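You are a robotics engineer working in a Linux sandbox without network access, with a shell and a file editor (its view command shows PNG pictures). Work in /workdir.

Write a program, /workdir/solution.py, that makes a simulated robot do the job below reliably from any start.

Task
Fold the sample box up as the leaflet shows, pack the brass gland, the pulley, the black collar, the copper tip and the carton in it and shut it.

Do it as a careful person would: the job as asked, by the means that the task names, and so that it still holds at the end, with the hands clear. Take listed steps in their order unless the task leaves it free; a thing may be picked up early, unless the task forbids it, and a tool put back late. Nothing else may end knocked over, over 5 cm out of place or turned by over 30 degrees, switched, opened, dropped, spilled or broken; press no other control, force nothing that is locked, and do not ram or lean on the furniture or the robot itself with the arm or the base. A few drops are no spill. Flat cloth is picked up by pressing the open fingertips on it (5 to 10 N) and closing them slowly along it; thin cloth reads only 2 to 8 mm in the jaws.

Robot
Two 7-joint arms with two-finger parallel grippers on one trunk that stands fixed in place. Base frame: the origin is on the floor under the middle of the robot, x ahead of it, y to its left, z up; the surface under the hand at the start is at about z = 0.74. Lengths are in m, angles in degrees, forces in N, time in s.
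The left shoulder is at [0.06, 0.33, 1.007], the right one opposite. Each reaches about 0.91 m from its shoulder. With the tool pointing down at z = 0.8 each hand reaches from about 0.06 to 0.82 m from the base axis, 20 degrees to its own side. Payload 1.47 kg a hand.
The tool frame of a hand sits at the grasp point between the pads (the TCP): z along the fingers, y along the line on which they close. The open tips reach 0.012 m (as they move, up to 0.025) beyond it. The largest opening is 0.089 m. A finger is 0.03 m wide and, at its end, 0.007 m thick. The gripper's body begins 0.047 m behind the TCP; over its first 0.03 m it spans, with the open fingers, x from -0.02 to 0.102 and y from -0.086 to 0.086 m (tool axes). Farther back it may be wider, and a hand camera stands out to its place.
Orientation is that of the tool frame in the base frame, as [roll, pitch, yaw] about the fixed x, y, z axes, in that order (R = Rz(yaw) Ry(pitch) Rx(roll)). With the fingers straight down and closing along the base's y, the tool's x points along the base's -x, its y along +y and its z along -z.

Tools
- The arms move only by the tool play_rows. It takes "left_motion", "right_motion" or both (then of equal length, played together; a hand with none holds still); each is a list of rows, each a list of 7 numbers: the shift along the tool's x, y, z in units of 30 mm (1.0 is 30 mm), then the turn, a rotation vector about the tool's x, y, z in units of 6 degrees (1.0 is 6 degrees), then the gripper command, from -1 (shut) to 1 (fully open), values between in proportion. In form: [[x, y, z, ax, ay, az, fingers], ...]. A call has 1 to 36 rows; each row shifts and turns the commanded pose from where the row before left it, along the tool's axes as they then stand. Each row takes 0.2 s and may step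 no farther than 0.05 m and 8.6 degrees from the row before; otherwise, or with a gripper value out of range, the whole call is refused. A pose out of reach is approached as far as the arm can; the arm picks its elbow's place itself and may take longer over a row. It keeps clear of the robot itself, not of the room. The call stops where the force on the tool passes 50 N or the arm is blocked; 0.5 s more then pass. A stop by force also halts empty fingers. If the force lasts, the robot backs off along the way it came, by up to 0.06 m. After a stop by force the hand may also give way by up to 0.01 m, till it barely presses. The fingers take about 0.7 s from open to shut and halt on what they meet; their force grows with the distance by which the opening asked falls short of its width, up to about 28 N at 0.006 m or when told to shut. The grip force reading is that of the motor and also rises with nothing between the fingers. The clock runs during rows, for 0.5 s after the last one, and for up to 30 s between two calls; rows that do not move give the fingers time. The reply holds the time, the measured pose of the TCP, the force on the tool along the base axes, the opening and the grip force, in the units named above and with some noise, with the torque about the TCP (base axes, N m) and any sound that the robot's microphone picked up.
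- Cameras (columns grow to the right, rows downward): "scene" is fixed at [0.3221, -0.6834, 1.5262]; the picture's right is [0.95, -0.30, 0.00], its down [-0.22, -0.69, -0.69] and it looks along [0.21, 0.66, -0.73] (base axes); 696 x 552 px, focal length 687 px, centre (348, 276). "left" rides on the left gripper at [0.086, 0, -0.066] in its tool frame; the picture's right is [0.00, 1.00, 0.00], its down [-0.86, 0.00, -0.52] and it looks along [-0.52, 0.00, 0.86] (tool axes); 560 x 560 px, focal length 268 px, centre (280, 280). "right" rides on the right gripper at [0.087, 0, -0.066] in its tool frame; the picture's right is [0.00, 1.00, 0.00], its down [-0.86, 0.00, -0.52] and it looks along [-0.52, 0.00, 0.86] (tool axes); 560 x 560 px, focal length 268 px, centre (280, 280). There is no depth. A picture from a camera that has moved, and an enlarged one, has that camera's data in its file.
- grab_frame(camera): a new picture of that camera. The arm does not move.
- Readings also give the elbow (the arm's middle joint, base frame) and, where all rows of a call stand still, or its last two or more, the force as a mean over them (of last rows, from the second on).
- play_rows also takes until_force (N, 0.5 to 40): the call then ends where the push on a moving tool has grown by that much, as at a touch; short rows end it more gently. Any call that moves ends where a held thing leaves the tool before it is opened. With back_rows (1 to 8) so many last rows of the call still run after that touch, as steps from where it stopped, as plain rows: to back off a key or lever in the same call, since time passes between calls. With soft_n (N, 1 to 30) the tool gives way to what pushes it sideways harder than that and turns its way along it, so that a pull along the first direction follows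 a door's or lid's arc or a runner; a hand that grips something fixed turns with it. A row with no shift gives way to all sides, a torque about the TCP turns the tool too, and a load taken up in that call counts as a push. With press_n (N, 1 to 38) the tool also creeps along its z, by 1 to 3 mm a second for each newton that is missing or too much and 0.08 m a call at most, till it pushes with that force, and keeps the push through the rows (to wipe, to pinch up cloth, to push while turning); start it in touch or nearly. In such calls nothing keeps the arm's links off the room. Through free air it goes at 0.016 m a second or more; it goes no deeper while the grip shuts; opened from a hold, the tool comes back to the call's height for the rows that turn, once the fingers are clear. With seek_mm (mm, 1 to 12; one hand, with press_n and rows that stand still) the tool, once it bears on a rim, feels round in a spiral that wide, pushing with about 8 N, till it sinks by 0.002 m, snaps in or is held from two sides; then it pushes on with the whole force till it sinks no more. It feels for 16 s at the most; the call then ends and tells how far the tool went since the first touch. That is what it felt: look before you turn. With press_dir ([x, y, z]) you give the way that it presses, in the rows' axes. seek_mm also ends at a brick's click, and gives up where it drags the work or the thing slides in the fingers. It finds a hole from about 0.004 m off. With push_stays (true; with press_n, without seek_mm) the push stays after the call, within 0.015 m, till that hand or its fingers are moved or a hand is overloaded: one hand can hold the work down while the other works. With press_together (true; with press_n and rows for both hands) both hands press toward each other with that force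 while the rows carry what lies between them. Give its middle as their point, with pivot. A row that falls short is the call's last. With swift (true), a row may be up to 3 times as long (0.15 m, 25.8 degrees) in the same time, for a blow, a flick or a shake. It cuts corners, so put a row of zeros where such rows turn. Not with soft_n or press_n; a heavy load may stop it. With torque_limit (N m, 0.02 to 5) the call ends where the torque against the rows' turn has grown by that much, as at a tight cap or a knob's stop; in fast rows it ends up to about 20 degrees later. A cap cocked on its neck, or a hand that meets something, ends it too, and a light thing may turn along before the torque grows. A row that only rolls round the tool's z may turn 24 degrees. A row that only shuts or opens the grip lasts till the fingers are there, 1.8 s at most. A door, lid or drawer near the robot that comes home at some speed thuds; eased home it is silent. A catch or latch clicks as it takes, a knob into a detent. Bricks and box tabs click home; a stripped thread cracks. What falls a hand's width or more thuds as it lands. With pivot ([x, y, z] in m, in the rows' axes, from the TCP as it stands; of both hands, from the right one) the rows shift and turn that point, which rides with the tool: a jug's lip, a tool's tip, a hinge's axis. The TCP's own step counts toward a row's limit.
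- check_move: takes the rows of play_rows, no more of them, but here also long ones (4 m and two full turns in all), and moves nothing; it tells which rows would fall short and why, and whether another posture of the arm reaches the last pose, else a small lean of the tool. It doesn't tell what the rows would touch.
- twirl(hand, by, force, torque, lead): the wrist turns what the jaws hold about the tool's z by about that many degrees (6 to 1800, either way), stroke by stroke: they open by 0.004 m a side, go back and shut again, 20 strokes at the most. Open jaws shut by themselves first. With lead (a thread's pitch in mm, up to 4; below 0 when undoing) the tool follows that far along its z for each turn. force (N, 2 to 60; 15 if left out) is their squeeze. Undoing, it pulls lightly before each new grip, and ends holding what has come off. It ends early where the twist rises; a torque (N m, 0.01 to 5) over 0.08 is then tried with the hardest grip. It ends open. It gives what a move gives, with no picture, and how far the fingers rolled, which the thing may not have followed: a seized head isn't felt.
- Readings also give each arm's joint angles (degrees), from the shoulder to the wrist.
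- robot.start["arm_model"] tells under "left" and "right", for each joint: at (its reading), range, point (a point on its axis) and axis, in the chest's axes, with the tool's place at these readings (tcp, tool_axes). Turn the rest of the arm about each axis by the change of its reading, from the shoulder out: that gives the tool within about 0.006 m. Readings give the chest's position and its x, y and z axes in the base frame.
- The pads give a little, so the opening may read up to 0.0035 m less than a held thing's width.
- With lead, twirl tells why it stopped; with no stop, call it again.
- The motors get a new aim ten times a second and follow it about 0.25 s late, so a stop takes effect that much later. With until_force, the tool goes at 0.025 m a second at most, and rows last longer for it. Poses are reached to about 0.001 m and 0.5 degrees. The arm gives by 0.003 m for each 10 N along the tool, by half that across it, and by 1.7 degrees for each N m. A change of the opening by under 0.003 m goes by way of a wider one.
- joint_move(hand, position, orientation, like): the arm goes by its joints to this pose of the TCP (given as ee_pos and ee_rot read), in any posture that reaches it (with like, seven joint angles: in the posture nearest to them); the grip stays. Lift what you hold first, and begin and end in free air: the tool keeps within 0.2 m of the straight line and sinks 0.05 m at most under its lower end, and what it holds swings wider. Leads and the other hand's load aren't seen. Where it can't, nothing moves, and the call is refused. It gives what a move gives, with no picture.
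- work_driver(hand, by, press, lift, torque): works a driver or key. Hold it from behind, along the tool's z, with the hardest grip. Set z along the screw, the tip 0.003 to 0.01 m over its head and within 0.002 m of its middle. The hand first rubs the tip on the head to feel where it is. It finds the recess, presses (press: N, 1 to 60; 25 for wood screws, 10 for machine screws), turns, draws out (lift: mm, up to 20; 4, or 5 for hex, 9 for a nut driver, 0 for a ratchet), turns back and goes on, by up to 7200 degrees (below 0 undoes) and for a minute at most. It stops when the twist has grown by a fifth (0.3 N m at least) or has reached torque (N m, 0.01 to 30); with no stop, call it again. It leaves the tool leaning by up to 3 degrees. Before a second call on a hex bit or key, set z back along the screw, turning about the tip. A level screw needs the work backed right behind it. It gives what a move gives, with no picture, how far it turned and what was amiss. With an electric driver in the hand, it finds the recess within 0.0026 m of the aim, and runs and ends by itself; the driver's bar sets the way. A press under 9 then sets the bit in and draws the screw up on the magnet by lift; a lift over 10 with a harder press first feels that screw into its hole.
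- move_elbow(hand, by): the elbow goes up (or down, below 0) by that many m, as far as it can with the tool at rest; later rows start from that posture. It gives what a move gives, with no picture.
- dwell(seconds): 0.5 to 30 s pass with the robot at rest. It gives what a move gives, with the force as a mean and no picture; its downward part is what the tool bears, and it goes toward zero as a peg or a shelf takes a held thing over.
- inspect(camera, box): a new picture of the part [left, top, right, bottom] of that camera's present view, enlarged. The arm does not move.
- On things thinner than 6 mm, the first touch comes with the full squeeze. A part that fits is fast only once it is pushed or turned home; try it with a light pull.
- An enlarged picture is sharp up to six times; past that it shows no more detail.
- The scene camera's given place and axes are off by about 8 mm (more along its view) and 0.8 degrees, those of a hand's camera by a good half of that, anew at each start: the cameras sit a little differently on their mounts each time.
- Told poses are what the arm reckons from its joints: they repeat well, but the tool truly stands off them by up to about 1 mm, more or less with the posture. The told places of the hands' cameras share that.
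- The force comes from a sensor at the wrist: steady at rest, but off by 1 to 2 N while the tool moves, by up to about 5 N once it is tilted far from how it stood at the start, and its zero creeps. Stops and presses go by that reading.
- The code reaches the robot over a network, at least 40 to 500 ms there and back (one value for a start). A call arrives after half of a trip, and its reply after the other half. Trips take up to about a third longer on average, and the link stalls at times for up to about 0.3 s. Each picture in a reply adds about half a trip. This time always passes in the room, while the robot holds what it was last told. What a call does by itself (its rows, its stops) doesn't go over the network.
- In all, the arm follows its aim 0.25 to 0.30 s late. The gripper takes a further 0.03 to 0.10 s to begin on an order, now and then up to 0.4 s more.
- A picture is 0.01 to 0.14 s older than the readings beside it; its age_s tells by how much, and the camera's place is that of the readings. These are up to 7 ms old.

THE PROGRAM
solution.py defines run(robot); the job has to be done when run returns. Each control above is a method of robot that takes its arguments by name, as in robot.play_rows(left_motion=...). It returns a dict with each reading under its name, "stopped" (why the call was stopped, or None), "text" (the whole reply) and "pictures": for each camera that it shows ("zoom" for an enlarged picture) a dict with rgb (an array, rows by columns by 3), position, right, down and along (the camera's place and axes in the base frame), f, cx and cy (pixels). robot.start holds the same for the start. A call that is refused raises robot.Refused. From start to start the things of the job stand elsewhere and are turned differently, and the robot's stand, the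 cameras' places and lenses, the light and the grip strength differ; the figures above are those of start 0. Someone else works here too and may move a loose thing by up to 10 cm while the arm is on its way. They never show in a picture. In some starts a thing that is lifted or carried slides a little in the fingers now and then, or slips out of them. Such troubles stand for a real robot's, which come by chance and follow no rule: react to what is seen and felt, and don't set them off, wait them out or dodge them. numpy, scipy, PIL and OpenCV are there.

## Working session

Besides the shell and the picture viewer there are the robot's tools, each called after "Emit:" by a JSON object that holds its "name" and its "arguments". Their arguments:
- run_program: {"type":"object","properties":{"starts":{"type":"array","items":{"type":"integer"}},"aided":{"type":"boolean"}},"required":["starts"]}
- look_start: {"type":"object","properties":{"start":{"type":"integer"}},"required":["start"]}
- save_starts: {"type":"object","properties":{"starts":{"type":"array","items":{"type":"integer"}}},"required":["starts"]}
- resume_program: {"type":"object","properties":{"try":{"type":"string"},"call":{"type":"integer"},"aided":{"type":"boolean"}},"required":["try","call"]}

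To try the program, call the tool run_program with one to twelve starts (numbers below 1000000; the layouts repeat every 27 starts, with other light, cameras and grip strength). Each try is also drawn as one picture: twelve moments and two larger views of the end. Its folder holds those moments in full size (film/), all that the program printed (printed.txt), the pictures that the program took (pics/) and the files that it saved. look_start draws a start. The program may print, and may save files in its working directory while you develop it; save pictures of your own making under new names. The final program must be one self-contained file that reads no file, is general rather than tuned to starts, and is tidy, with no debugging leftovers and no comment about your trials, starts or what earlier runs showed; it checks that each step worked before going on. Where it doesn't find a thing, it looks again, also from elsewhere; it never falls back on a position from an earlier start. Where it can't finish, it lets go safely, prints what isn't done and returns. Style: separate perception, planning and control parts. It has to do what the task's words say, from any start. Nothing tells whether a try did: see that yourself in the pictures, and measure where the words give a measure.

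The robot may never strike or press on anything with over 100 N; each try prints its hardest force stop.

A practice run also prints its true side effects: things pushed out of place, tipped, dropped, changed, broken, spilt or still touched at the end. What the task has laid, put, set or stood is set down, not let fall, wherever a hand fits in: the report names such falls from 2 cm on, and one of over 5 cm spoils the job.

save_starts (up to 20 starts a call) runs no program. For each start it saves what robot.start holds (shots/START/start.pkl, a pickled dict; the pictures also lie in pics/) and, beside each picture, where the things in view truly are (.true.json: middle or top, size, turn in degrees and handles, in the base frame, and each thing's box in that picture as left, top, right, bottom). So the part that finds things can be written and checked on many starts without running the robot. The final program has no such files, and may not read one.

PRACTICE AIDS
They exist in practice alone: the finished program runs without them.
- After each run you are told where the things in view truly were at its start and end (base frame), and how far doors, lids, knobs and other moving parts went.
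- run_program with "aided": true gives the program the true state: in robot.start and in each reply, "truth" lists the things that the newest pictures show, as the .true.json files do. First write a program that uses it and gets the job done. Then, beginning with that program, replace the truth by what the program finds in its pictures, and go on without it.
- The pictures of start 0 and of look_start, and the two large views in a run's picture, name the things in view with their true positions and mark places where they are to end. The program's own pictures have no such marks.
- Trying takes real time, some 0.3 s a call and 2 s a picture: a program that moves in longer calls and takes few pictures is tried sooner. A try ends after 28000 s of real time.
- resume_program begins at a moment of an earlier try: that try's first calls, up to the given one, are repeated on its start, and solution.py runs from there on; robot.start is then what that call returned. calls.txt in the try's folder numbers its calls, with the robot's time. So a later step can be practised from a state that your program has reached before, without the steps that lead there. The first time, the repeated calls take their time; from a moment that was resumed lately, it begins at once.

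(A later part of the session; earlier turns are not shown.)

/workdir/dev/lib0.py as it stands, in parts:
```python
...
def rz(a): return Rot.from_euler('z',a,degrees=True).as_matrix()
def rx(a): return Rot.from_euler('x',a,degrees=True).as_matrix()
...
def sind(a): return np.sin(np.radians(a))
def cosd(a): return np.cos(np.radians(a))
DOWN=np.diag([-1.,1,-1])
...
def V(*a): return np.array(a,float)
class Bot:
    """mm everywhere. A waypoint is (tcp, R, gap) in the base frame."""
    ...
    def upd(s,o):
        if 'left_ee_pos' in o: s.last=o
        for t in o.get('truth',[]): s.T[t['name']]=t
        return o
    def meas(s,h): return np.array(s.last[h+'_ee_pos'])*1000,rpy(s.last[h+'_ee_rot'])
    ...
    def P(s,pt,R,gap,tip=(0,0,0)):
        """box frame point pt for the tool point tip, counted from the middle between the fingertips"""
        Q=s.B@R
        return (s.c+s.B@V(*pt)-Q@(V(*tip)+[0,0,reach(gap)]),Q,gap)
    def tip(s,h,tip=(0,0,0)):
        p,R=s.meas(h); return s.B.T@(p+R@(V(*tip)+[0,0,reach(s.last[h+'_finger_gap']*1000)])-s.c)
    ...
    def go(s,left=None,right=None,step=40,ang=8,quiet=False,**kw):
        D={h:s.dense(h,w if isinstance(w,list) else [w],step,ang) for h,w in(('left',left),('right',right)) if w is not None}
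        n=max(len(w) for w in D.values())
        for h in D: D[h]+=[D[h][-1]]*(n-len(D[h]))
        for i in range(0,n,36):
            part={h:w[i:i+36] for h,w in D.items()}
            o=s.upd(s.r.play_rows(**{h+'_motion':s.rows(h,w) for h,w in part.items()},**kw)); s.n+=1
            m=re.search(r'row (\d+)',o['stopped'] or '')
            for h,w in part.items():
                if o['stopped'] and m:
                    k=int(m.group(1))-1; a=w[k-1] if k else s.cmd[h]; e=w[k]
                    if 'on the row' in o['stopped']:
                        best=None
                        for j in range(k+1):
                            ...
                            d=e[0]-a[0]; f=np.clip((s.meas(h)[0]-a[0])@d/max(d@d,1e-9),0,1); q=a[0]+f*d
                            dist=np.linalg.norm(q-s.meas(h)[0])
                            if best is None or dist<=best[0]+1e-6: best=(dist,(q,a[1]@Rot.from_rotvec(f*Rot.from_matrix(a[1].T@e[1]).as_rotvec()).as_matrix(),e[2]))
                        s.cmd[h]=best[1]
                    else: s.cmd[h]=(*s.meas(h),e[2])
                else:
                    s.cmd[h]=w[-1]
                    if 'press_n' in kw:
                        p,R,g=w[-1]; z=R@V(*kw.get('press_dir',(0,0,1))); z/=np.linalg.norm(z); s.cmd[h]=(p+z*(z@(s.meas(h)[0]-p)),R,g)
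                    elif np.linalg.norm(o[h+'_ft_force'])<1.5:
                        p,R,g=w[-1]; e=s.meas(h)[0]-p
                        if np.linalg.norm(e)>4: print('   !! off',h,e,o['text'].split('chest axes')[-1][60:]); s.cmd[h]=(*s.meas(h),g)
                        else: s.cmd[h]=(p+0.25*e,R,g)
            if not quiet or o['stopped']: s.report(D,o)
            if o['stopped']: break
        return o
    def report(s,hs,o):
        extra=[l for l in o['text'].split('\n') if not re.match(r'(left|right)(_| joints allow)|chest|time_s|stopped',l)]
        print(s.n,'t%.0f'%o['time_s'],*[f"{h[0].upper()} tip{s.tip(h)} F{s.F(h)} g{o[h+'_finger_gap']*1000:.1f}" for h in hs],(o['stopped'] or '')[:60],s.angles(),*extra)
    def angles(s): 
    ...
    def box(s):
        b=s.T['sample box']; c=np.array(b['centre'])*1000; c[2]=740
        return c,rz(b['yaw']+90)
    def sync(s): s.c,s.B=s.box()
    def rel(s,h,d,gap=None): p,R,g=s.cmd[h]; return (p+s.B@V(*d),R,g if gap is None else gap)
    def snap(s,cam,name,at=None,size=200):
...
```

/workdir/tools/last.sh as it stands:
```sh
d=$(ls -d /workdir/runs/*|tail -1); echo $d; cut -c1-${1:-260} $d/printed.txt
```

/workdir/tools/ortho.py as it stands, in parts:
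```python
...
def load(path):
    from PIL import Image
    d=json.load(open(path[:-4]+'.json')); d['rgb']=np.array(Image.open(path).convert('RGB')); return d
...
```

View /tmp/a.png

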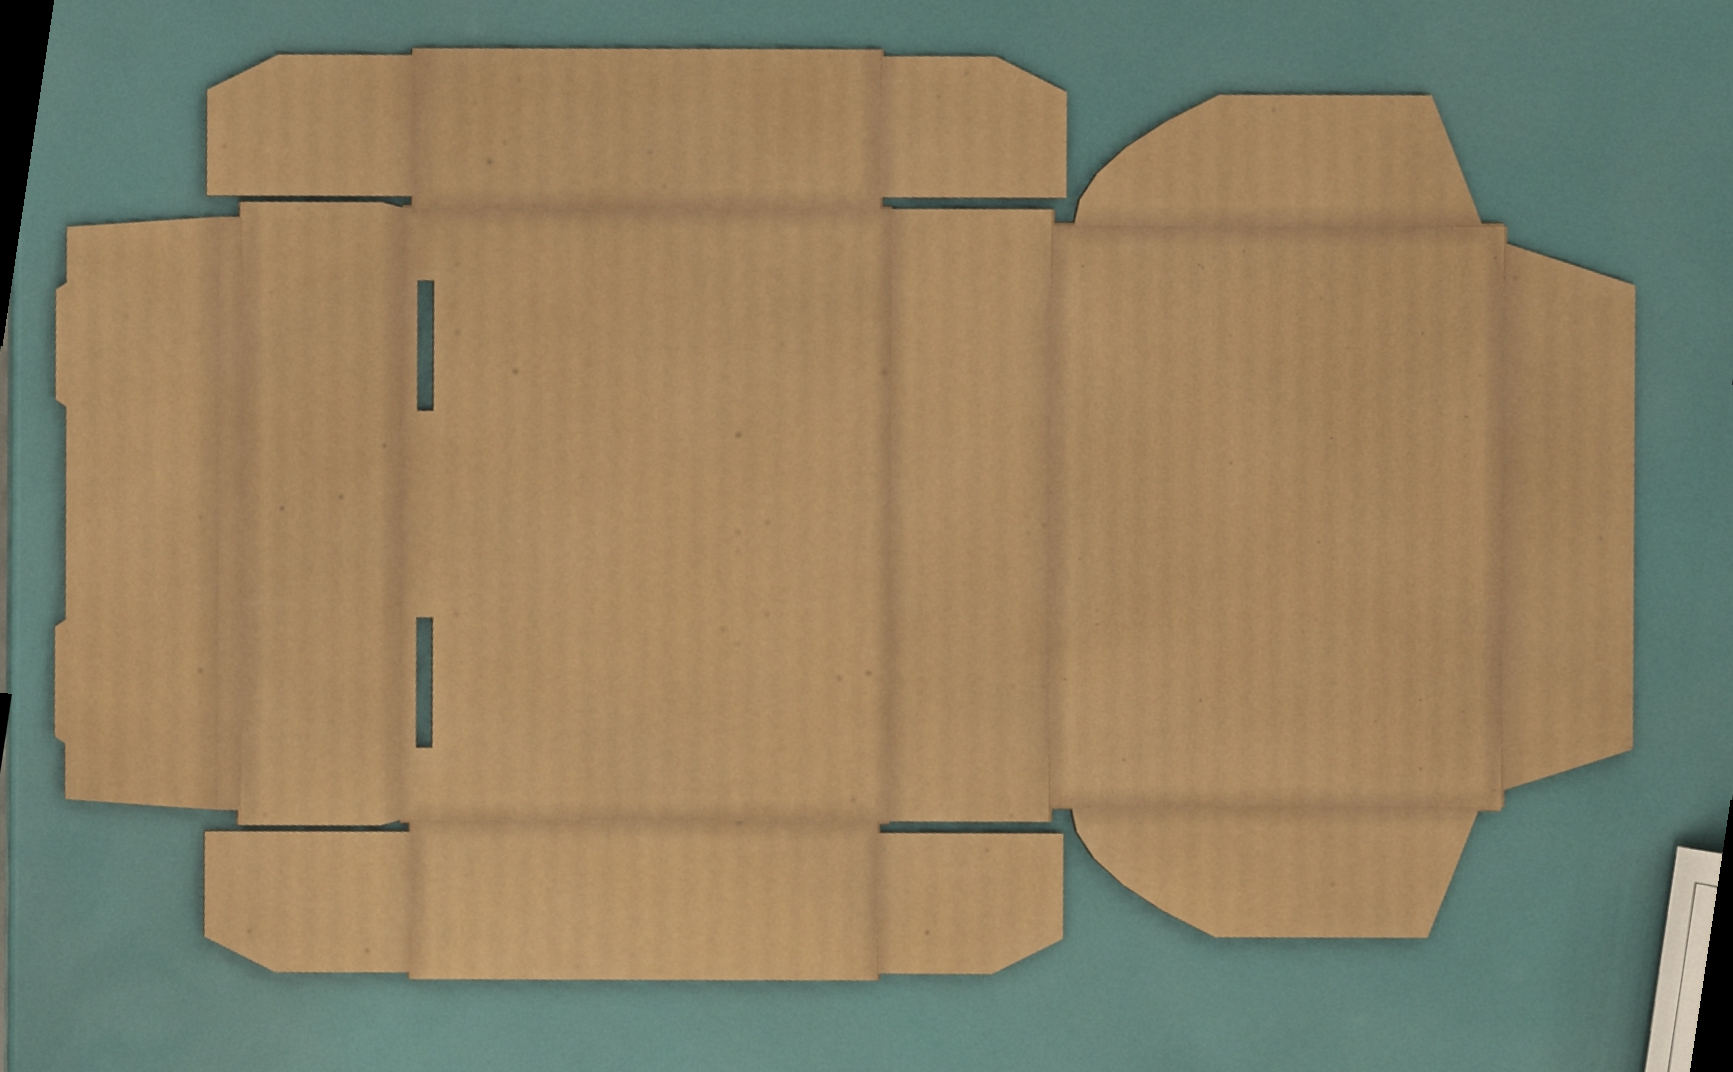

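View /tmp/b.png

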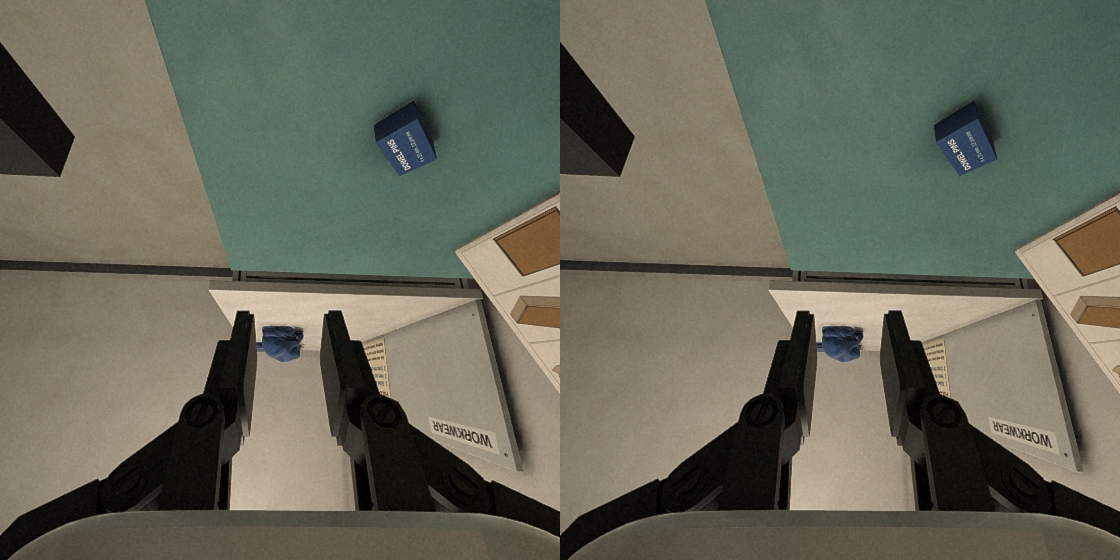

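```bash
cd /workdir
python3 - <<'E'
s=open('dev/lib0.py').read()
s=s.replace("""        return c,rz(b['yaw']+90)""","""        T=s.T; yaw=b['yaw']+90
        for n1,n2,k in(('left side','right side',-90),('back wall','front wall',0)):
            if 'sample box '+n1 in T and 'sample box '+n2 in T:
                d=np.array(T['sample box '+n1]['pivot'])-T['sample box '+n2]['pivot']; y=np.degrees(np.arctan2(d[1],d[0]))+k
                if abs((y-yaw+180)%360-180)<1.2: yaw=yaw+((y-yaw+180)%360-180)/2
        return c,rz(yaw)""")
s=s.replace("""        for t in o.get('truth',[]): s.T[t['name']]=t""","""        if o.get('truth'):
            s.T={k:t for k,t in s.T.items() if k=='sample box'}
            for t in o['truth']: s.T[t['name']]=t""")
open('dev/lib0.py','w').write(s)
E
cat > dev/prim.py <<'E'
UP=V(0,0,1)
SG={'left':1,'right':-1}; OTHER={'left':'right','right':'left'}
def tool(ydir,lean=None,deg=0):
    """fingers down, tool y along ydir, top leaning deg toward lean"""
    y=V(*ydir); z=-UP; R=np.column_stack([np.cross(y,z),y,z])
    if deg: 
        ax=np.cross(UP,V(*lean)); R=Rot.from_rotvec(ax/np.linalg.norm(ax)*np.radians(deg)).as_matrix()@R
    return R
def tdir(b,h,d): return [float(x) for x in b.cmd[h][1].T@b.B@V(*d)]
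def G(b,h,w,**kw): return b.go(**{h:w},**kw)
def hold(b,h,u,v,R,n=25,gap=0,hi=70):
    G(b,h,[b.P((u,v,hi),R,gap),b.P((u,v,7),R,gap)],quiet=True)
    G(b,h,[b.rel(h,(0,0,0))]*7,press_n=n,push_stays=True,press_dir=tdir(b,h,-UP))
def up(b,h,z=70,gap=None):
    G(b,h,b.rel(h,(0,0,z-b.tip(h)[2]),gap),quiet=True)
def padtip(R,e,gap): return (0,np.sign(R[:,1]@e)*gap/2,0)
def flift(b,h,H,e,L,R,angles=(15,30,45,60),N=13,gap=60,hi=70):
    H=V(*H); e=V(*e); tp=padtip(R,e,gap); start=H+e*(L+7); start[2]=0
    G(b,h,[b.P(start+UP*hi,R,gap,tp),b.P(start+UP*5,R,gap,tp)],quiet=True)
    G(b,h,b.rel(h,(0,0,-9)),until_force=2,step=3)
    G(b,h,b.rel(h,(0,0,-0.5)),quiet=True)
    G(b,h,b.rel(h,-e*14),until_force=5,step=3)
    G(b,h,[b.rel(h,(0,0,0))]*5,press_n=N,press_dir=tdir(b,h,-e))
    print('  edge at',b.tip(h,tp))
    arc=lambda a:L*(e*cosd(a)+UP*sind(a)); a0=0
    for a1 in angles:
        m=(a0+a1)/2
        G(b,h,[b.rel(h,arc(a)-arc(a0)) for a in np.linspace(a0,a1,5)[1:]],press_n=N,press_dir=tdir(b,h,-arc(m)/L)); a0=a1
def padpush(b,H,e,L,R,a,s=10,gap=60):
    H=V(*H); e=V(*e); tp=padtip(R,e,gap); back=-R[:,2]
    beta=np.degrees(np.arctan2(back@UP,back@e)); d=e*cosd(a)+UP*sind(a); m=e*sind(a)-UP*cosd(a)
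    p=H+1.5*m+(L*d-s*back if a<beta else (L-s)*d)
    if a>beta: p=p+m*0+(0 if a<beta+90 else 0)
    return b.P(p,R,gap,tp)
def side(b,h):
    s=SG[h]; o=OTHER[h]; e=V(0,s,0); H=(0,86.6*s,1.5); R=tool((0,1,0),e,6)
    b.go(**{h:b.P((0,150*s,80),R,60),o:b.P((0,-50*s,80),tool((0,1,0),-e,12),0)},quiet=True)
    hold(b,o,0,-50*s,tool((0,1,0),-e,12)); b.sync()
    flift(b,h,H,e,44.6,R)
    w=padpush(b,H,e,44.6,R,28); 
    G(b,h,[b.rel(h,e*36),(w[0]+b.B@e*6,*w[1:])])
    G(b,h,[padpush(b,H,e,44.6,R,a) for a in np.arange(28,141,8)])
    G(b,h,[padpush(b,H,e,44.6,R,a) for a in np.arange(130,65,-12)]+[])
    up(b,h,80)
def ear(b,h,f,amax=140):
    s=SG[h]; R=tool((0,1,0),(0,s,0),5)
    H=V(65.6*f,s*89,0); e=V(f,0,0); n=V(0,-s,0); r=(42 if f<0 else 38)
    def at(a,clear=0):
        d=e*cosd(a)+n*sind(a); m=e*sind(a)-n*cosd(a)
        half=V(14*np.sign(m[0]),10*np.sign(m[1]),0)
        p=H+d*r+m*(1.5+clear+half@m)+UP*27
        return p
    p0=at(0,12)
    G(b,h,[b.P(p0+UP*45,R,0),b.P(p0,R,0)],quiet=True)
    G(b,h,[b.P(at(a),R,0) for a in np.arange(0,amax+1,10)])
    G(b,h,[b.P(at(a),R,0) for a in np.arange(amax-15,64,-15)],quiet=True)
    up(b,h,72); b.report([h],b.last)
E
cat > dev/e4.py <<'E'
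def run(robot):
    b=Bot(robot)
    b.go(left=(V(380,400,1000),DOWN,89),right=(V(330,-480,1000),DOWN,89),quiet=True)
    b.snap('scene','f0'); b.sync()
    side(b,'right'); up(b,'left',80); b.sync()
    side(b,'left'); b.sync()
    ear(b,'left',-1); ear(b,'left',1)
    up(b,'right',80)
    b.go(right=b.P((0,-150,80),DOWN,0),left=b.P((0,50,80),tool((0,1,0),(0,1,0),12),0),quiet=True)
    hold(b,'left',0,50,tool((0,1,0),(0,1,0),12),15); b.sync()
    ear(b,'right',-1); ear(b,'right',1)
    up(b,'left',80)
    b.go(left=(V(380,400,1000),DOWN,89),right=(V(330,-480,1000),DOWN,89))
    b.snap('scene','f1',(20,0,20),260)
    b.snap('scene','f2')
E
cat dev/lib0.py dev/prim.py dev/e4.py > solution.py
```

```text
(no output)
```

Emit:
{"name": "run_program", "arguments": {"starts": [11], "aided": true}}

```text
start 11: the program ran to its end; ended at 108 s after 59 calls; force stops 1, the hardest at 50 N; side effects: none; picture: runs/013_start11/film.png
truly, at the start (base frame, m): sample box middle [0.503, 0.021, 0.741], turned -101.0 degrees; brass gland middle [0.526, 0.219, 0.753], turned -54.0 degrees; sample box inside top [0.505, 0.021, 0.743], turned -101.0 degrees; pulley middle [0.592, 0.441, 0.75], turned -177.0 degrees; black collar middle [0.609, 0.279, 0.749], turned 46.0 degrees; copper tip middle [0.416, -0.266, 0.755], turned 46.0 degrees; carton middle [0.558, -0.275, 0.751], turned 36.0 degrees; sample box right side middle [0.483, -0.086, 0.741], turned to 0.0 degrees (shut 90.0, open 0.0); sample box right front ear middle [0.39, -0.069, 0.741], turned to -0.0 degrees (shut 90.0, open 0.0); sample box right back ear middle [0.572, -0.103, 0.741], turned to 0.0 degrees (shut 90.0, open 0.0); sample box left front ear middle [0.43, 0.146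, 0.741], turned to -0.0 degrees (shut 90.0, open 0.0); sample box left side middle [0.523, 0.128, 0.741], turned to 0.0 degrees (shut 90.0, open 0.0); sample box front wall middle [0.413, 0.038, 0.741], turned to -0.0 degrees (shut 90.0, open 0.0); sample box wall top middle [0.387, 0.043, 0.741], turned to -0.0 degrees (shut 90.0, open 0.0); sample box inner wall middle [0.362, 0.047, 0.741], turned to 0.0 degrees (shut 90.0, open 0.0); sample box back wall middle [0.593, 0.004, 0.741], turned to -0.0 degrees (shut 90.0, open 0.0)
truly, at the end (base frame, m): sample box middle [0.525, 0.064, 0.741], turned -99.0 degrees; brass gland middle [0.526, 0.219, 0.753], turned -54.0 degrees; sample box inside top [0.526, 0.064, 0.743], turned -99.0 degrees; pulley middle [0.592, 0.441, 0.75], turned -177.0 degrees; black collar middle [0.609, 0.279, 0.749], turned 46.0 degrees; copper tip middle [0.416, -0.266, 0.755], turned 46.0 degrees; carton middle [0.558, -0.275, 0.751], turned 36.0 degrees; sample box left front ear middle [0.446, 0.172, 0.762], turned to -1.1 degrees (shut 90.0, open 0.0); sample box left side middle [0.539, 0.158, 0.763], turned to 69.1 degrees (shut 90.0, open 0.0); sample box inner wall middle [0.383, 0.086, 0.742], turned to 0.4 degrees (shut 90.0, open 0.0); sample box wall top middle [0.408, 0.082, 0.742], turned to -0.1 degrees (shut 90.0, open 0.0); sample box front wall middle [0.434, 0.078, 0.742], turned to 0.0 degrees (shut 90.0, open 0.0); sample box left back ear middle [0.615, 0.126, 0.77], turned to 56.0 degrees (shut 90.0, open 0.0)
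truly, parts that move: sample box right side turns from 90 (shut) to 0 (open) degrees: 0 at the start, 0 to 124.7 on the way, 67.4 at the end; sample box right front ear turns from 90 (shut) to 0 (open) degrees: -0 at the start, -0 to 2.3 on the way, 1.3 at the end; sample box right back ear turns from 90 (shut) to 0 (open) degrees: 0 at the start, -1.2 to 1.3 on the way, 1.3 at the end; sample box left front ear turns from 90 (shut) to 0 (open) degrees: -0 at the start, -1.1 to -0 on the way, -1.1 at the end; sample box left side turns from 90 (shut) to 0 (open) degrees: 0 at the start, 0 to 128.4 on the way, 69.1 at the end; sample box front wall turns from 90 (shut) to 0 (open) degrees: -0 at the start, -0 to 1 on the way, 0 at the end; sample box wall top turns from 90 (shut) to 0 (open) degrees: -0 at the start, -0.1 to -0 on the way, -0.1 at the end; sample box inner wall turns from 90 (shut) to 0 (open) degrees: 0 at the start, 0 to 0.4 on the way, 0.4 at the end
 box(2,1,0;-0,0)
24 t43 L tip[  0.5 109.    3.4] F[ 0.2  0.  -0.2] g60.5 stopped in row 3 (left hand): the force on the tool changed  rs=62 box(0,0,0;0,0)
26 t46 L tip[  1.2 101.    3.1] F[ 0.6  1.6 -0.1] g60.5 stopped in row 5 (left hand): the force on the tool changed  rs=62 box(0,0,0;-0,0)
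27 t48 L tip[ 1.4 99.4  2.7] F[-1.9 13.   2.8] g62.6  rs=62 box(0,0,0;-0,0)
  edge at [  1.2 129.3  -0.1]
28 t49 L tip[ 1.8 98.3 13. ] F[ 1.2 12.7 -0.9] g62.3  ls=13 rs=62 box(0,0,0;-0,0)
29 t51 L tip[ 1.9 92.8 24.8] F[ 0.4 12.9  2.6] g62.6  ls=30 rs=62 box(0,0,0;-0,0)
30 t52 L tip[ 2.1 83.3 36.4] F[-1.  10.8  6.7] g62.6  ls=49 rs=62 box(0,0,0;-0,0)
31 t54 L tip[ 2.1 71.1 44.4] F[-2.7  7.3  8.9] g62.3  rs=62 ls=69 box(0,0,0;-0,0)
32 t55 L tip[ 0.9 93.  14.8] F[0.9 2.9 1.1] g60.8  ls=32 rs=62 box(1,0,0;-0,0)
33 t59 L tip[ 5.2 31.6 35.4] F[-7.2 23.7 16.9] g61.2  rs=62 ls=128 box(3,-1,0;-1,0)
   !! off left [-1.5 -9.7 -1. ] , 1.0]]
34 t61 L tip[ 0.2 62.6 35.2] F[0.  0.4 0.1] g60.5  ls=80 rs=62 box(3,-1,0;-1,0)
37 t68 L tip[-44.8  47.9  27.4] F[ 0.3 -0.3 -0.1] g0.0  rs=62 lfe=-1 ls=70 box(4,-2,0;-0,0)
39 t71 L tip[-100.6   59.    71.9] F[ 0.2  0.  -0.4] g0.0  rs=62 lfe=-1 ls=70 box(4,-1,0;-0,0)
41 t77 L tip[48.7 49.4 27.8] F[ 0.8 -0.6  0.3] g0.0  lbe=113 rs=62 ls=72 fw=1 box(-16,-14,0;4,0)
43 t80 L tip[98.3 63.1 72.3] F[ 0.7  0.4 -0.2] g0.0  rs=62 lbe=56 fw=1 box(-16,-13,0;4,0)
   !! off right [  0.2   0.1 -12.4] 
47 t86 L tip[ 1.9 48.9  2.2] F[-3.5  2.4 14. ] g0.0  ls=69 lbe=56 rs=62 lfe=-1 fw=1 box(-13,-15,0;4,0)
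48 t88 R tip[-108.7 -113.9   30.5] F[-0.6 -1.4  1.9] g0.0 stopped in row 5 (right hand): the force on the tool passed  ls=69 rfe=1 lbe=56 rs=61 lfe=-1 fw=1 box(0,0,0;-0,0) stops so far: 1, the hardest at 50 N
49 t91 R tip[-45.1 -48.8  26.5] F[-1.5 -1.9  1.6] g0.0  rfe=2 ls=69 rs=113 lbe=56 lfe=-1 box(26,34,0;-2,0) stops so far: 1, the hardest at 50 N
51 t94 R tip[-99.8 -58.7  72.3] F[-0.2 -0.2  0.2] g0.0  ls=69 rfe=1 lbe=56 lfe=-1 rs=67 box(24,39,0;-8,0) stops so far: 1, the hardest at 50 N
53 t100 R tip[ 48.2 -51.1  25.9] F[ 0.2 -1.5  0.2] g0.0  rs=90 rbe=1 ls=69 lbe=56 lfe=-1 rfe=1 box(19,54,0;-6,0) stops so far: 1, the hardest at 50 N
55 t103 R tip[ 98.2 -61.9  71.5] F[-0.3 -0.2 -0.1] g0.0  rbe=1 ls=69 lbe=56 rs=67 lfe=-1 box(22,58,0;-2,0) stops so far: 1, the hardest at 50 N
57 t108 L tip[-160.1  375.   246. ] F[0.1 0.2 0.1] g88.9 R tip[-106.3 -503.5  249.1] F[-0.2  0.2 -0.2] g88.6  lfe=-1 ls=69 lbe=56 box(22,58,0;-2,0) stops so far: 1, the hardest at 50 N
```

```bash
cd /workdir; tools/last.sh | head -24 | sed 's/stopped in row.*changed//'; d=$(ls -d runs/*|tail -1); cp $d/f1.png /tmp/a.png; tail -1 $d/calls.txt
```

```text
/workdir/runs/013_start11
5 t12 L tip[ 0.9 48.1  2.2] F[-6.9  4.1 24.4] g0.0   box(1,-1,0;0,0)
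7 t15 R tip[  -0.4 -108.3    3.8] F[-0.3 -0.4  0.4] g59.8   box(1,0,0;0,0)
9 t18 R tip[   0.7 -101.6    3.7] F[-0.  -2.   0.6] g60.1   box(1,-1,0;0,0)
10 t20 R tip[   0.8 -100.2    2.9] F[ -1.2 -12.4   5.1] g62.3   box(1,-1,0;0,0)
  edge at [   0.6 -130.1    0.5]
11 t21 R tip[  1.6 -98.5  12.1] F[  1.2 -12.   -0.7] g61.6  rs=12 box(2,0,0;-0,0)
12 t22 R tip[  1.8 -93.6  22.8] F[  0.5 -14.    2.4] g62.3  rs=26 box(2,1,0;-0,0)
13 t24 R tip[  1.7 -84.3  35.6] F[ -0.7 -12.2   7.1] g62.3  rs=47 box(2,1,0;-0,0)
14 t26 R tip[  1.8 -72.2  44.3] F[-0.2 -8.2  8.6] g61.6  rs=66 box(2,1,0;-0,0)
   !! off right [1.4 6.9 0.1]  0.0001, 1.0]]
15 t27 R tip[  0.1 -94.7  14.3] F[-0.1 -0.2  0.3] g59.8  rs=30 box(2,1,0;-0,0)
16 t31 R tip[  3.5 -34.6  35.2] F[ -4.6 -19.6  16.1] g60.5  rs=125 box(4,3,0;0,0)
17 t33 R tip[ -0.  -72.6  35.6] F[-0.2 -0.5  0.2] g59.8  rs=66 box(4,3,0;0,0)
   !! off left [ -1.   -0.3 -13.4] 
22 t40 R tip[  0.8 -48.5   2.6] F[-6.1 -7.5 24.3] g0.0  rs=62 box(2,1,0;-0,0)
24 t43 L tip[  0.5 109.    3.4] F[ 0.2  0.  -0.2] g60.5   rs=62 box(0,0,0;0,0)
26 t46 L tip[  1.2 101.    3.1] F[ 0.6  1.6 -0.1] g60.5   rs=62 box(0,0,0;-0,0)
27 t48 L tip[ 1.4 99.4  2.7] F[-1.9 13.   2.8] g62.6  rs=62 box(0,0,0;-0,0)
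  edge at [  1.2 129.3  -0.1]
28 t49 L tip[ 1.8 98.3 13. ] F[ 1.2 12.7 -0.9] g62.3  ls=13 rs=62 box(0,0,0;-0,0)
29 t51 L tip[ 1.9 92.8 24.8] F[ 0.4 12.9  2.6] g62.6  ls=30 rs=62 box(0,0,0;-0,0)
30 t52 L tip[ 2.1 83.3 36.4] F[-1.  10.8  6.7] g62.6  ls=49 rs=62 box(0,0,0;-0,0)
31 t54 L tip[ 2.1 71.1 44.4] F[-2.7  7.3  8.9] g62.3  rs=62 ls=69 box(0,0,0;-0,0)
59 108.3 s grab_frame
```

View /tmp/a.png

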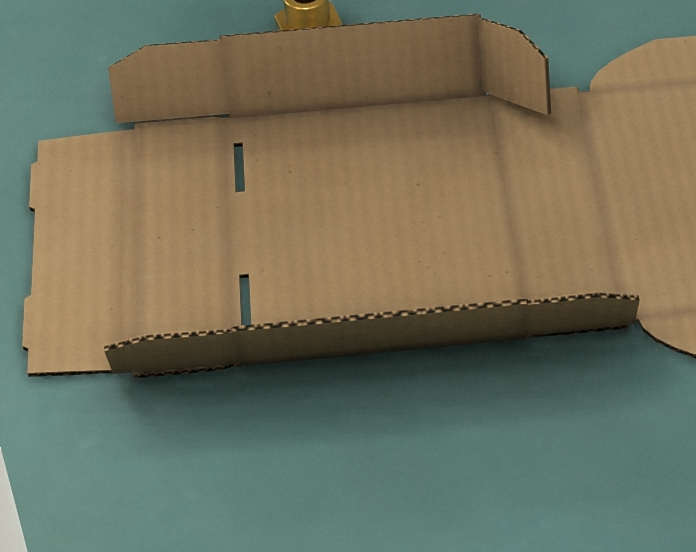

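```bash
cd /workdir; cat > dev/e5.py <<'E'
def run(robot):
    import pickle
    b=Bot(robot); out=[]
    b.go(left=(V(380,480,1000),DOWN,89),right=(V(330,-480,1000),DOWN,89),quiet=True)
    b.snap('scene','f0')
    for i,(R,g) in enumerate([(rx(35)@DOWN,0),(rx(35)@rz(90)@DOWN,0),(rx(35)@rz(90)@DOWN,60),(rx(35)@rz(180)@DOWN,60)]):
        R=rx(-70)@R
        b.go(left=(V(480,50,900),R,g)); b.go(left=(V(480,50,900),R,g),quiet=True)
        at=b.B.T@(V(480,50,900)-R[:,2]*75-b.c)
        out.append((b.snap('scene',f'g{i}',at,260),b.meas('left'),g,b.last['left_joint angles']))
    pickle.dump(out,open('g.pkl','wb'))
E
cat dev/lib0.py dev/e5.py > solution.py
cat > dev/model.py <<'E'
import numpy as np, cv2, itertools
from scipy.spatial import cKDTree, ConvexHull
def reach(gap): return 59.1+55*np.sqrt(1-((gap/2-9)/55)**2)+61-150
def boxv(x,y,z): return np.array(list(itertools.product(x,y,z)),float)
def gripper(g):
    """convex parts in the tool frame"""
    t=reach(g); P={}
    for s in(-1,1):
        h=g/2
        P[f'pad{s}']=boxv((-15,15),(s*h,s*(h+6)),(t,t-42))
        P[f'fing{s}']=np.vstack([boxv((-15,15),(s*h,s*(h+6)),(t,)),boxv((-11,11),(s*h,s*(h+13)),(t-9,t-40)),boxv((-11,11),(s*(h+4),s*(h+34)),(t-55,t-68))])
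        P[f'kn{s}']=np.vstack([boxv((-14,14),(s*(h+4),s*(h+36)),(t-50,t-68)),boxv((-14,14),(s*14,s*48),(-78,-98))])
    P['body']=np.vstack([boxv((-20,20),(-42,42),(-47,)),boxv((-30,30),(-50,50),(-100,)),boxv((-38,38),(-42,42),(-150,))])
    P['back']=boxv((-62,-37),(-20,20),(-100,-150))
    P['cam']=boxv((70,106),(-22,22),(-55,-92))
    P['strut']=np.vstack([boxv((80,100),(-10,10),(-85,)),boxv((30,45),(-10,10),(-135,-150))])
    P['wrist']=boxv((-42,42),(-42,42),(-150,-290))
    return P
def edges(v):
    H=ConvexHull(v,qhull_options='QJ'); E=set()
    for i,s in enumerate(H.simplices):
        for j,nb in enumerate(H.neighbors[i]):
            if H.equations[i,:3]@H.equations[nb,:3]<0.999: E.add(tuple(sorted(np.delete(s,j))))
    return E
def project(pic,P):
    d=P-np.asarray(pic['position'])*1000; z=d@np.asarray(pic['along'])
    return np.stack([pic['cx']+pic['f']*(d@np.asarray(pic['right']))/z, pic['cy']+pic['f']*(d@np.asarray(pic['down']))/z],-1)
def draw(im,pic,parts,p,R,col=(255,0,0),off=(0,0)):
    for v in parts.values():
        q=project(pic,v@R.T+p)+off
        for a,b in edges(v): cv2.line(im,tuple(int(x) for x in q[a]),tuple(int(x) for x in q[b]),col,1,cv2.LINE_AA)
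E
cat > /tmp/o.py <<'E'
import sys,glob,pickle; sys.path.insert(0,'/workdir/dev')
from model import *
d=sorted(glob.glob('/workdir/runs/*'))[-1] if len(sys.argv)<2 else sys.argv[1]
T=[]
for pic,(p,R),g,j in pickle.load(open(d+'/g.pkl','rb')):
    im=(255*(pic['rgb']/255.)**0.6).astype('u1'); P=gripper(g); del P['wrist']; draw(im,pic,P,p,R); T.append(im)
cv2.imwrite('/tmp/a.png',np.vstack([np.hstack(T[:2]),np.hstack(T[2:])])[...,::-1])
E
```

```text
(no output)
```

Emit:
{"name": "run_program", "arguments": {"starts": [11], "aided": true}}

```text
start 11: the program ran to its end; ended at 20 s after 14 calls; force stops 0; side effects: none; picture: runs/014_start11/film.png
truly, at the start (base frame, m): sample box middle [0.503, 0.021, 0.741], turned -101.0 degrees; brass gland middle [0.526, 0.219, 0.753], turned -54.0 degrees; sample box inside top [0.505, 0.021, 0.743], turned -101.0 degrees; pulley middle [0.592, 0.441, 0.75], turned -177.0 degrees; black collar middle [0.609, 0.279, 0.749], turned 46.0 degrees; copper tip middle [0.416, -0.266, 0.755], turned 46.0 degrees; carton middle [0.558, -0.275, 0.751], turned 36.0 degrees; sample box right side middle [0.483, -0.086, 0.741], turned to 0.0 degrees (shut 90.0, open 0.0); sample box right front ear middle [0.39, -0.069, 0.741], turned to -0.0 degrees (shut 90.0, open 0.0); sample box right back ear middle [0.572, -0.103, 0.741], turned to 0.0 degrees (shut 90.0, open 0.0); sample box left front ear middle [0.43, 0.146, 0.741], turned to -0.0 degrees (shut 90.0, open 0.0); sample box left side middle [0.523, 0.128, 0.741], turned to 0.0 degrees (shut 90.0, open 0.0); sample box front wall middle [0.413, 0.038, 0.741], turned to -0.0 degrees (shut 90.0, open 0.0); sample box wall top middle [0.387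, 0.043, 0.741], turned to -0.0 degrees (shut 90.0, open 0.0); sample box inner wall middle [0.362, 0.047, 0.741], turned to 0.0 degrees (shut 90.0, open 0.0); sample box back wall middle [0.593, 0.004, 0.741], turned to -0.0 degrees (shut 90.0, open 0.0)
truly, at the end (base frame, m): sample box middle [0.503, 0.021, 0.741], turned -101.0 degrees; brass gland middle [0.526, 0.219, 0.753], turned -54.0 degrees; sample box inside top [0.505, 0.021, 0.743], turned -101.0 degrees; pulley middle [0.592, 0.441, 0.75], turned -177.0 degrees; black collar middle [0.609, 0.279, 0.749], turned 46.0 degrees; copper tip middle [0.416, -0.266, 0.755], turned 46.0 degrees; carton middle [0.558, -0.275, 0.751], turned 36.0 degrees; sample box front wall middle [0.413, 0.038, 0.741], turned to -0.0 degrees (shut 90.0, open 0.0); sample box left side middle [0.523, 0.128, 0.741], turned to 0.0 degrees (shut 90.0, open 0.0); sample box wall top middle [0.387, 0.043, 0.741], turned to -0.0 degrees (shut 90.0, open 0.0); sample box left front ear middle [0.43, 0.146, 0.741], turned to -0.0 degrees (shut 90.0, open 0.0); sample box inner wall middle [0.362, 0.047, 0.741], turned to 0.0 degrees (shut 90.0, open 0.0); sample box back wall middle [0.593, 0.004, 0.741], turned to -0.0 degrees (shut 90.0, open 0.0); sample box right side middle [0.483, -0.086, 0.741], turned to 0.0 degrees (shut 90.0, open 0.0); sample box left back ear middle [0.613, 0.111, 0.741], turned to 0.0 degrees (shut 90.0, open 0.0); sample box right front ear middle [0.39, -0.069, 0.741], turned to -0.0 degrees (shut 90.0, open 0.0)
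truly, parts that move: sample box right side turns from 90 (shut) to 0 (open) degrees: 0 at the start, 0 to 0 on the way, 0 at the end; sample box right front ear turns from 90 (shut) to 0 (open) degrees: -0 at the start, -0 to -0 on the way, -0 at the end; sample box right back ear turns from 90 (shut) to 0 (open) degrees: 0 at the start, 0 to 0 on the way, 0 at the end; sample box left front ear turns from 90 (shut) to 0 (open) degrees: -0 at the start, -0 to -0 on the way, -0 at the end; sample box left side turns from 90 (shut) to 0 (open) degrees: 0 at the start, 0 to 0 on the way, 0 at the end; sample box front wall turns from 90 (shut) to 0 (open) degrees: -0 at the start, -0 to -0 on the way, -0 at the end; sample box wall top turns from 90 (shut) to 0 (open) degrees: -0 at the start, -0 to -0 on the way, -0 at the end; sample box inner wall turns from 90 (shut) to 0 (open) degrees: 0 at the start, 0 to 0 on the way, 0 at the end
3 t7 L tip[-25.4  11.4 140.4] F[-0.2 -0.   0. ] g0.0   box(0,0,0;-0,0)
6 t12 L tip[-25.8  10.  139.8] F[-0.4 -0.2 -0.1] g0.0   box(0,0,0;-0,0)
9 t15 L tip[-26.4  11.5 143. ] F[-0.1 -0.3 -0.1] g60.1   box(0,0,0;-0,0)
12 t19 L tip[-25.9  12.8 142.9] F[-0.1 -0.  -0.1] g60.1   box(0,0,0;-0,0)
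```

```bash
cd /workdir; python3 /tmp/o.py
```

```text
(no output)
```

View /tmp/a.png

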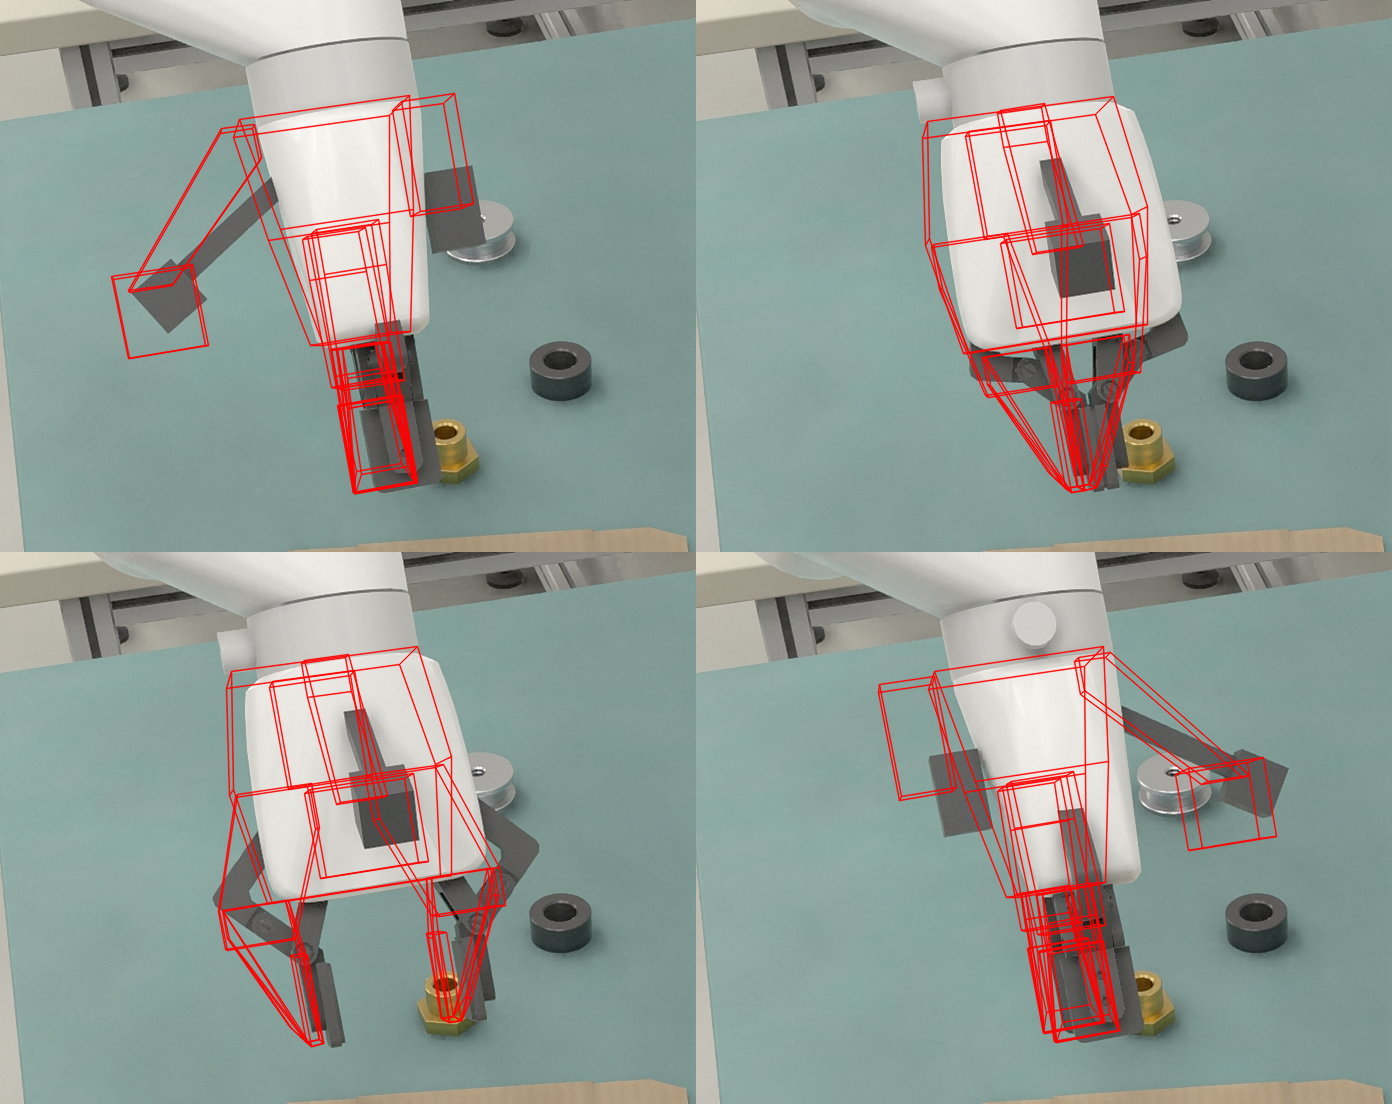

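```bash
cd /workdir; python3 - <<'E'
s=open('dev/model.py').read()
a=s.index("def gripper");b=s.index("def edges")
s=s[:a]+'''def gripper(g):
    """convex parts in the tool frame"""
    t=reach(g); P={}
    for s in(-1,1):
        h=g/2
        P[f'fing{s}']=np.vstack([boxv((-15,15),(s*h,s*(h+6)),(t,t-42)),boxv((-11,11),(s*h,s*(h+13)),(t-9,)),boxv((-11,11),(s*(h+4),s*(h+44)),(t-58,t-70))])
        P[f'kn{s}']=np.vstack([boxv((-14,14),(s*(h+4),s*(h+42)),(t-58,t-70)),boxv((-14,14),(s*14,s*48),(-78,-98))])
    P['body']=np.vstack([boxv((-22,22),(-47,47),(-47,)),boxv((-30,30),(-50,50),(-100,)),boxv((-38,38),(-42,42),(-150,))])
    P['back']=boxv((-52,-28),(-16,16),(-80,-122))
    P['cam']=boxv((72,104),(-14,14),(-60,-93))
    P['strut']=np.vstack([boxv((80,90),(-6,6),(-80,-88)),boxv((28,),(-6,6),(-100,-118))])
    P['wrist']=boxv((-42,42),(-42,42),(-150,-290))
    return P
_cloud={}
def cloud(g):
    g=round(g/4)*4
    if g not in _cloud:
        pts=[]
        for v in gripper(g).values():
            for tri in v[ConvexHull(v,qhull_options='QJ').simplices]:
                n=int(max(np.linalg.norm(tri-np.roll(tri,1,0),axis=1))/6)+1
                i,j=np.meshgrid(np.arange(n+1),np.arange(n+1)); m=i+j<=n
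                pts.append(tri[0]+np.outer(i[m]/n,tri[1]-tri[0])+np.outer(j[m]/n,tri[2]-tri[0]))
        p=np.vstack(pts); p=p[np.unique(np.round(p/4).astype(int),axis=0,return_index=True)[1]]
        _cloud[g]=(p,cKDTree(p))
    return _cloud[g]
def clearance(a,b):
    if np.linalg.norm(a[0]-b[0])>420: return 99
    p=(cloud(a[2])[0]@a[1].T+a[0]-b[0])@b[1]
    return min(99,cloud(b[2])[1].query(p,distance_upper_bound=40)[0].min())
'''+s[b:]
open('dev/model.py','w').write(s)
s=open('dev/lib0.py').read()
s=s.replace("""        for i in range(0,n,36):
            part""","""        cl=min(clearance(*[D[h][k] if h in D else (*s.meas(h),s.cmd[h][2]) for h in('left','right')]) for k in sorted(set(list(range(0,n,2))+[n-1])))
        if cl<12: print('   !! hands clearance %.0f'%cl)
        for i in range(0,n,36):
            part""")
s=s.replace("s.cmd[h]=(p+z*(z@(s.meas(h)[0]-p)),R,g)","s.cmd[h]=(p+z*(z@(s.meas(h)[0]-p)-0.5*z@np.array(o[h+'_ft_force'])),R,g); s.dirty.add(h)")
s=s.replace("s.n=0\n","s.n=0; s.dirty={'left','right'}\n",1)
s=s.replace("""                        else: s.cmd[h]=(p+0.25*e,R,g)""","""                        else: s.cmd[h]=(p+(1 if h in s.dirty else 0.25)*e,R,g)
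                        s.dirty.discard(h)""")
s=s.replace("(o['stopped'] or '')[:60]","('STOP '+o['stopped'][11:18]+o['stopped'][31:70].replace('the force on the tool','') if o['stopped'] else '')")
open('dev/lib0.py','w').write(s)
s=open('dev/prim.py').read()
s=s.replace("G(b,h,[padpush(b,H,e,44.6,R,a) for a in np.arange(28,141,8)])","""RG=lambda a:(tool((0,1,0),e,np.interp(a,(90,135),(6,16))),a,10,np.interp(a,(50,100),(60,26)))
    G(b,h,[padpush(b,H,e,44.6,*RG(a)) for a in np.arange(28,141,8)])""")
s=s.replace("[padpush(b,H,e,44.6,R,a) for a in np.arange(130,65,-12)]+[]","[padpush(b,H,e,44.6,*RG(a)[:3],26) for a in np.arange(130,55,-12)]")
s=s.replace("V(14*np.sign(m[0]),10*np.sign(m[1]),0)","V(13*np.sign(m[0]),15*np.sign(m[1]),0)")
s=s.replace("p0=at(0,12)","p0=at(0,25)").replace("np.arange(amax-15,64,-15)","np.arange(amax-15,49,-15)")
open('dev/prim.py','w').write(s)
s=open('dev/e4.py').read()
s=s.replace("ear(b,'left',1)","ear(b,'left',1,155)").replace("ear(b,'right',1)","ear(b,'right',1,150)")
s=s.replace("b.go(left=(V(380,400,1000),DOWN,89),right=(V(330,-480,1000),DOWN,89))","b.go(left=(V(380,400,1000),DOWN,89),right=(V(330,-480,1000),DOWN,89),quiet=True)")
open('dev/e4.py','w').write(s)
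E
cat > tools/mk.sh <<'E'
cd /workdir; cat dev/model.py dev/lib0.py dev/prim.py "$@" > solution.py; python3 -c "import solution"
E
chmod +x tools/mk.sh; tools/mk.sh dev/e4.py
```

```text
(no output)
```

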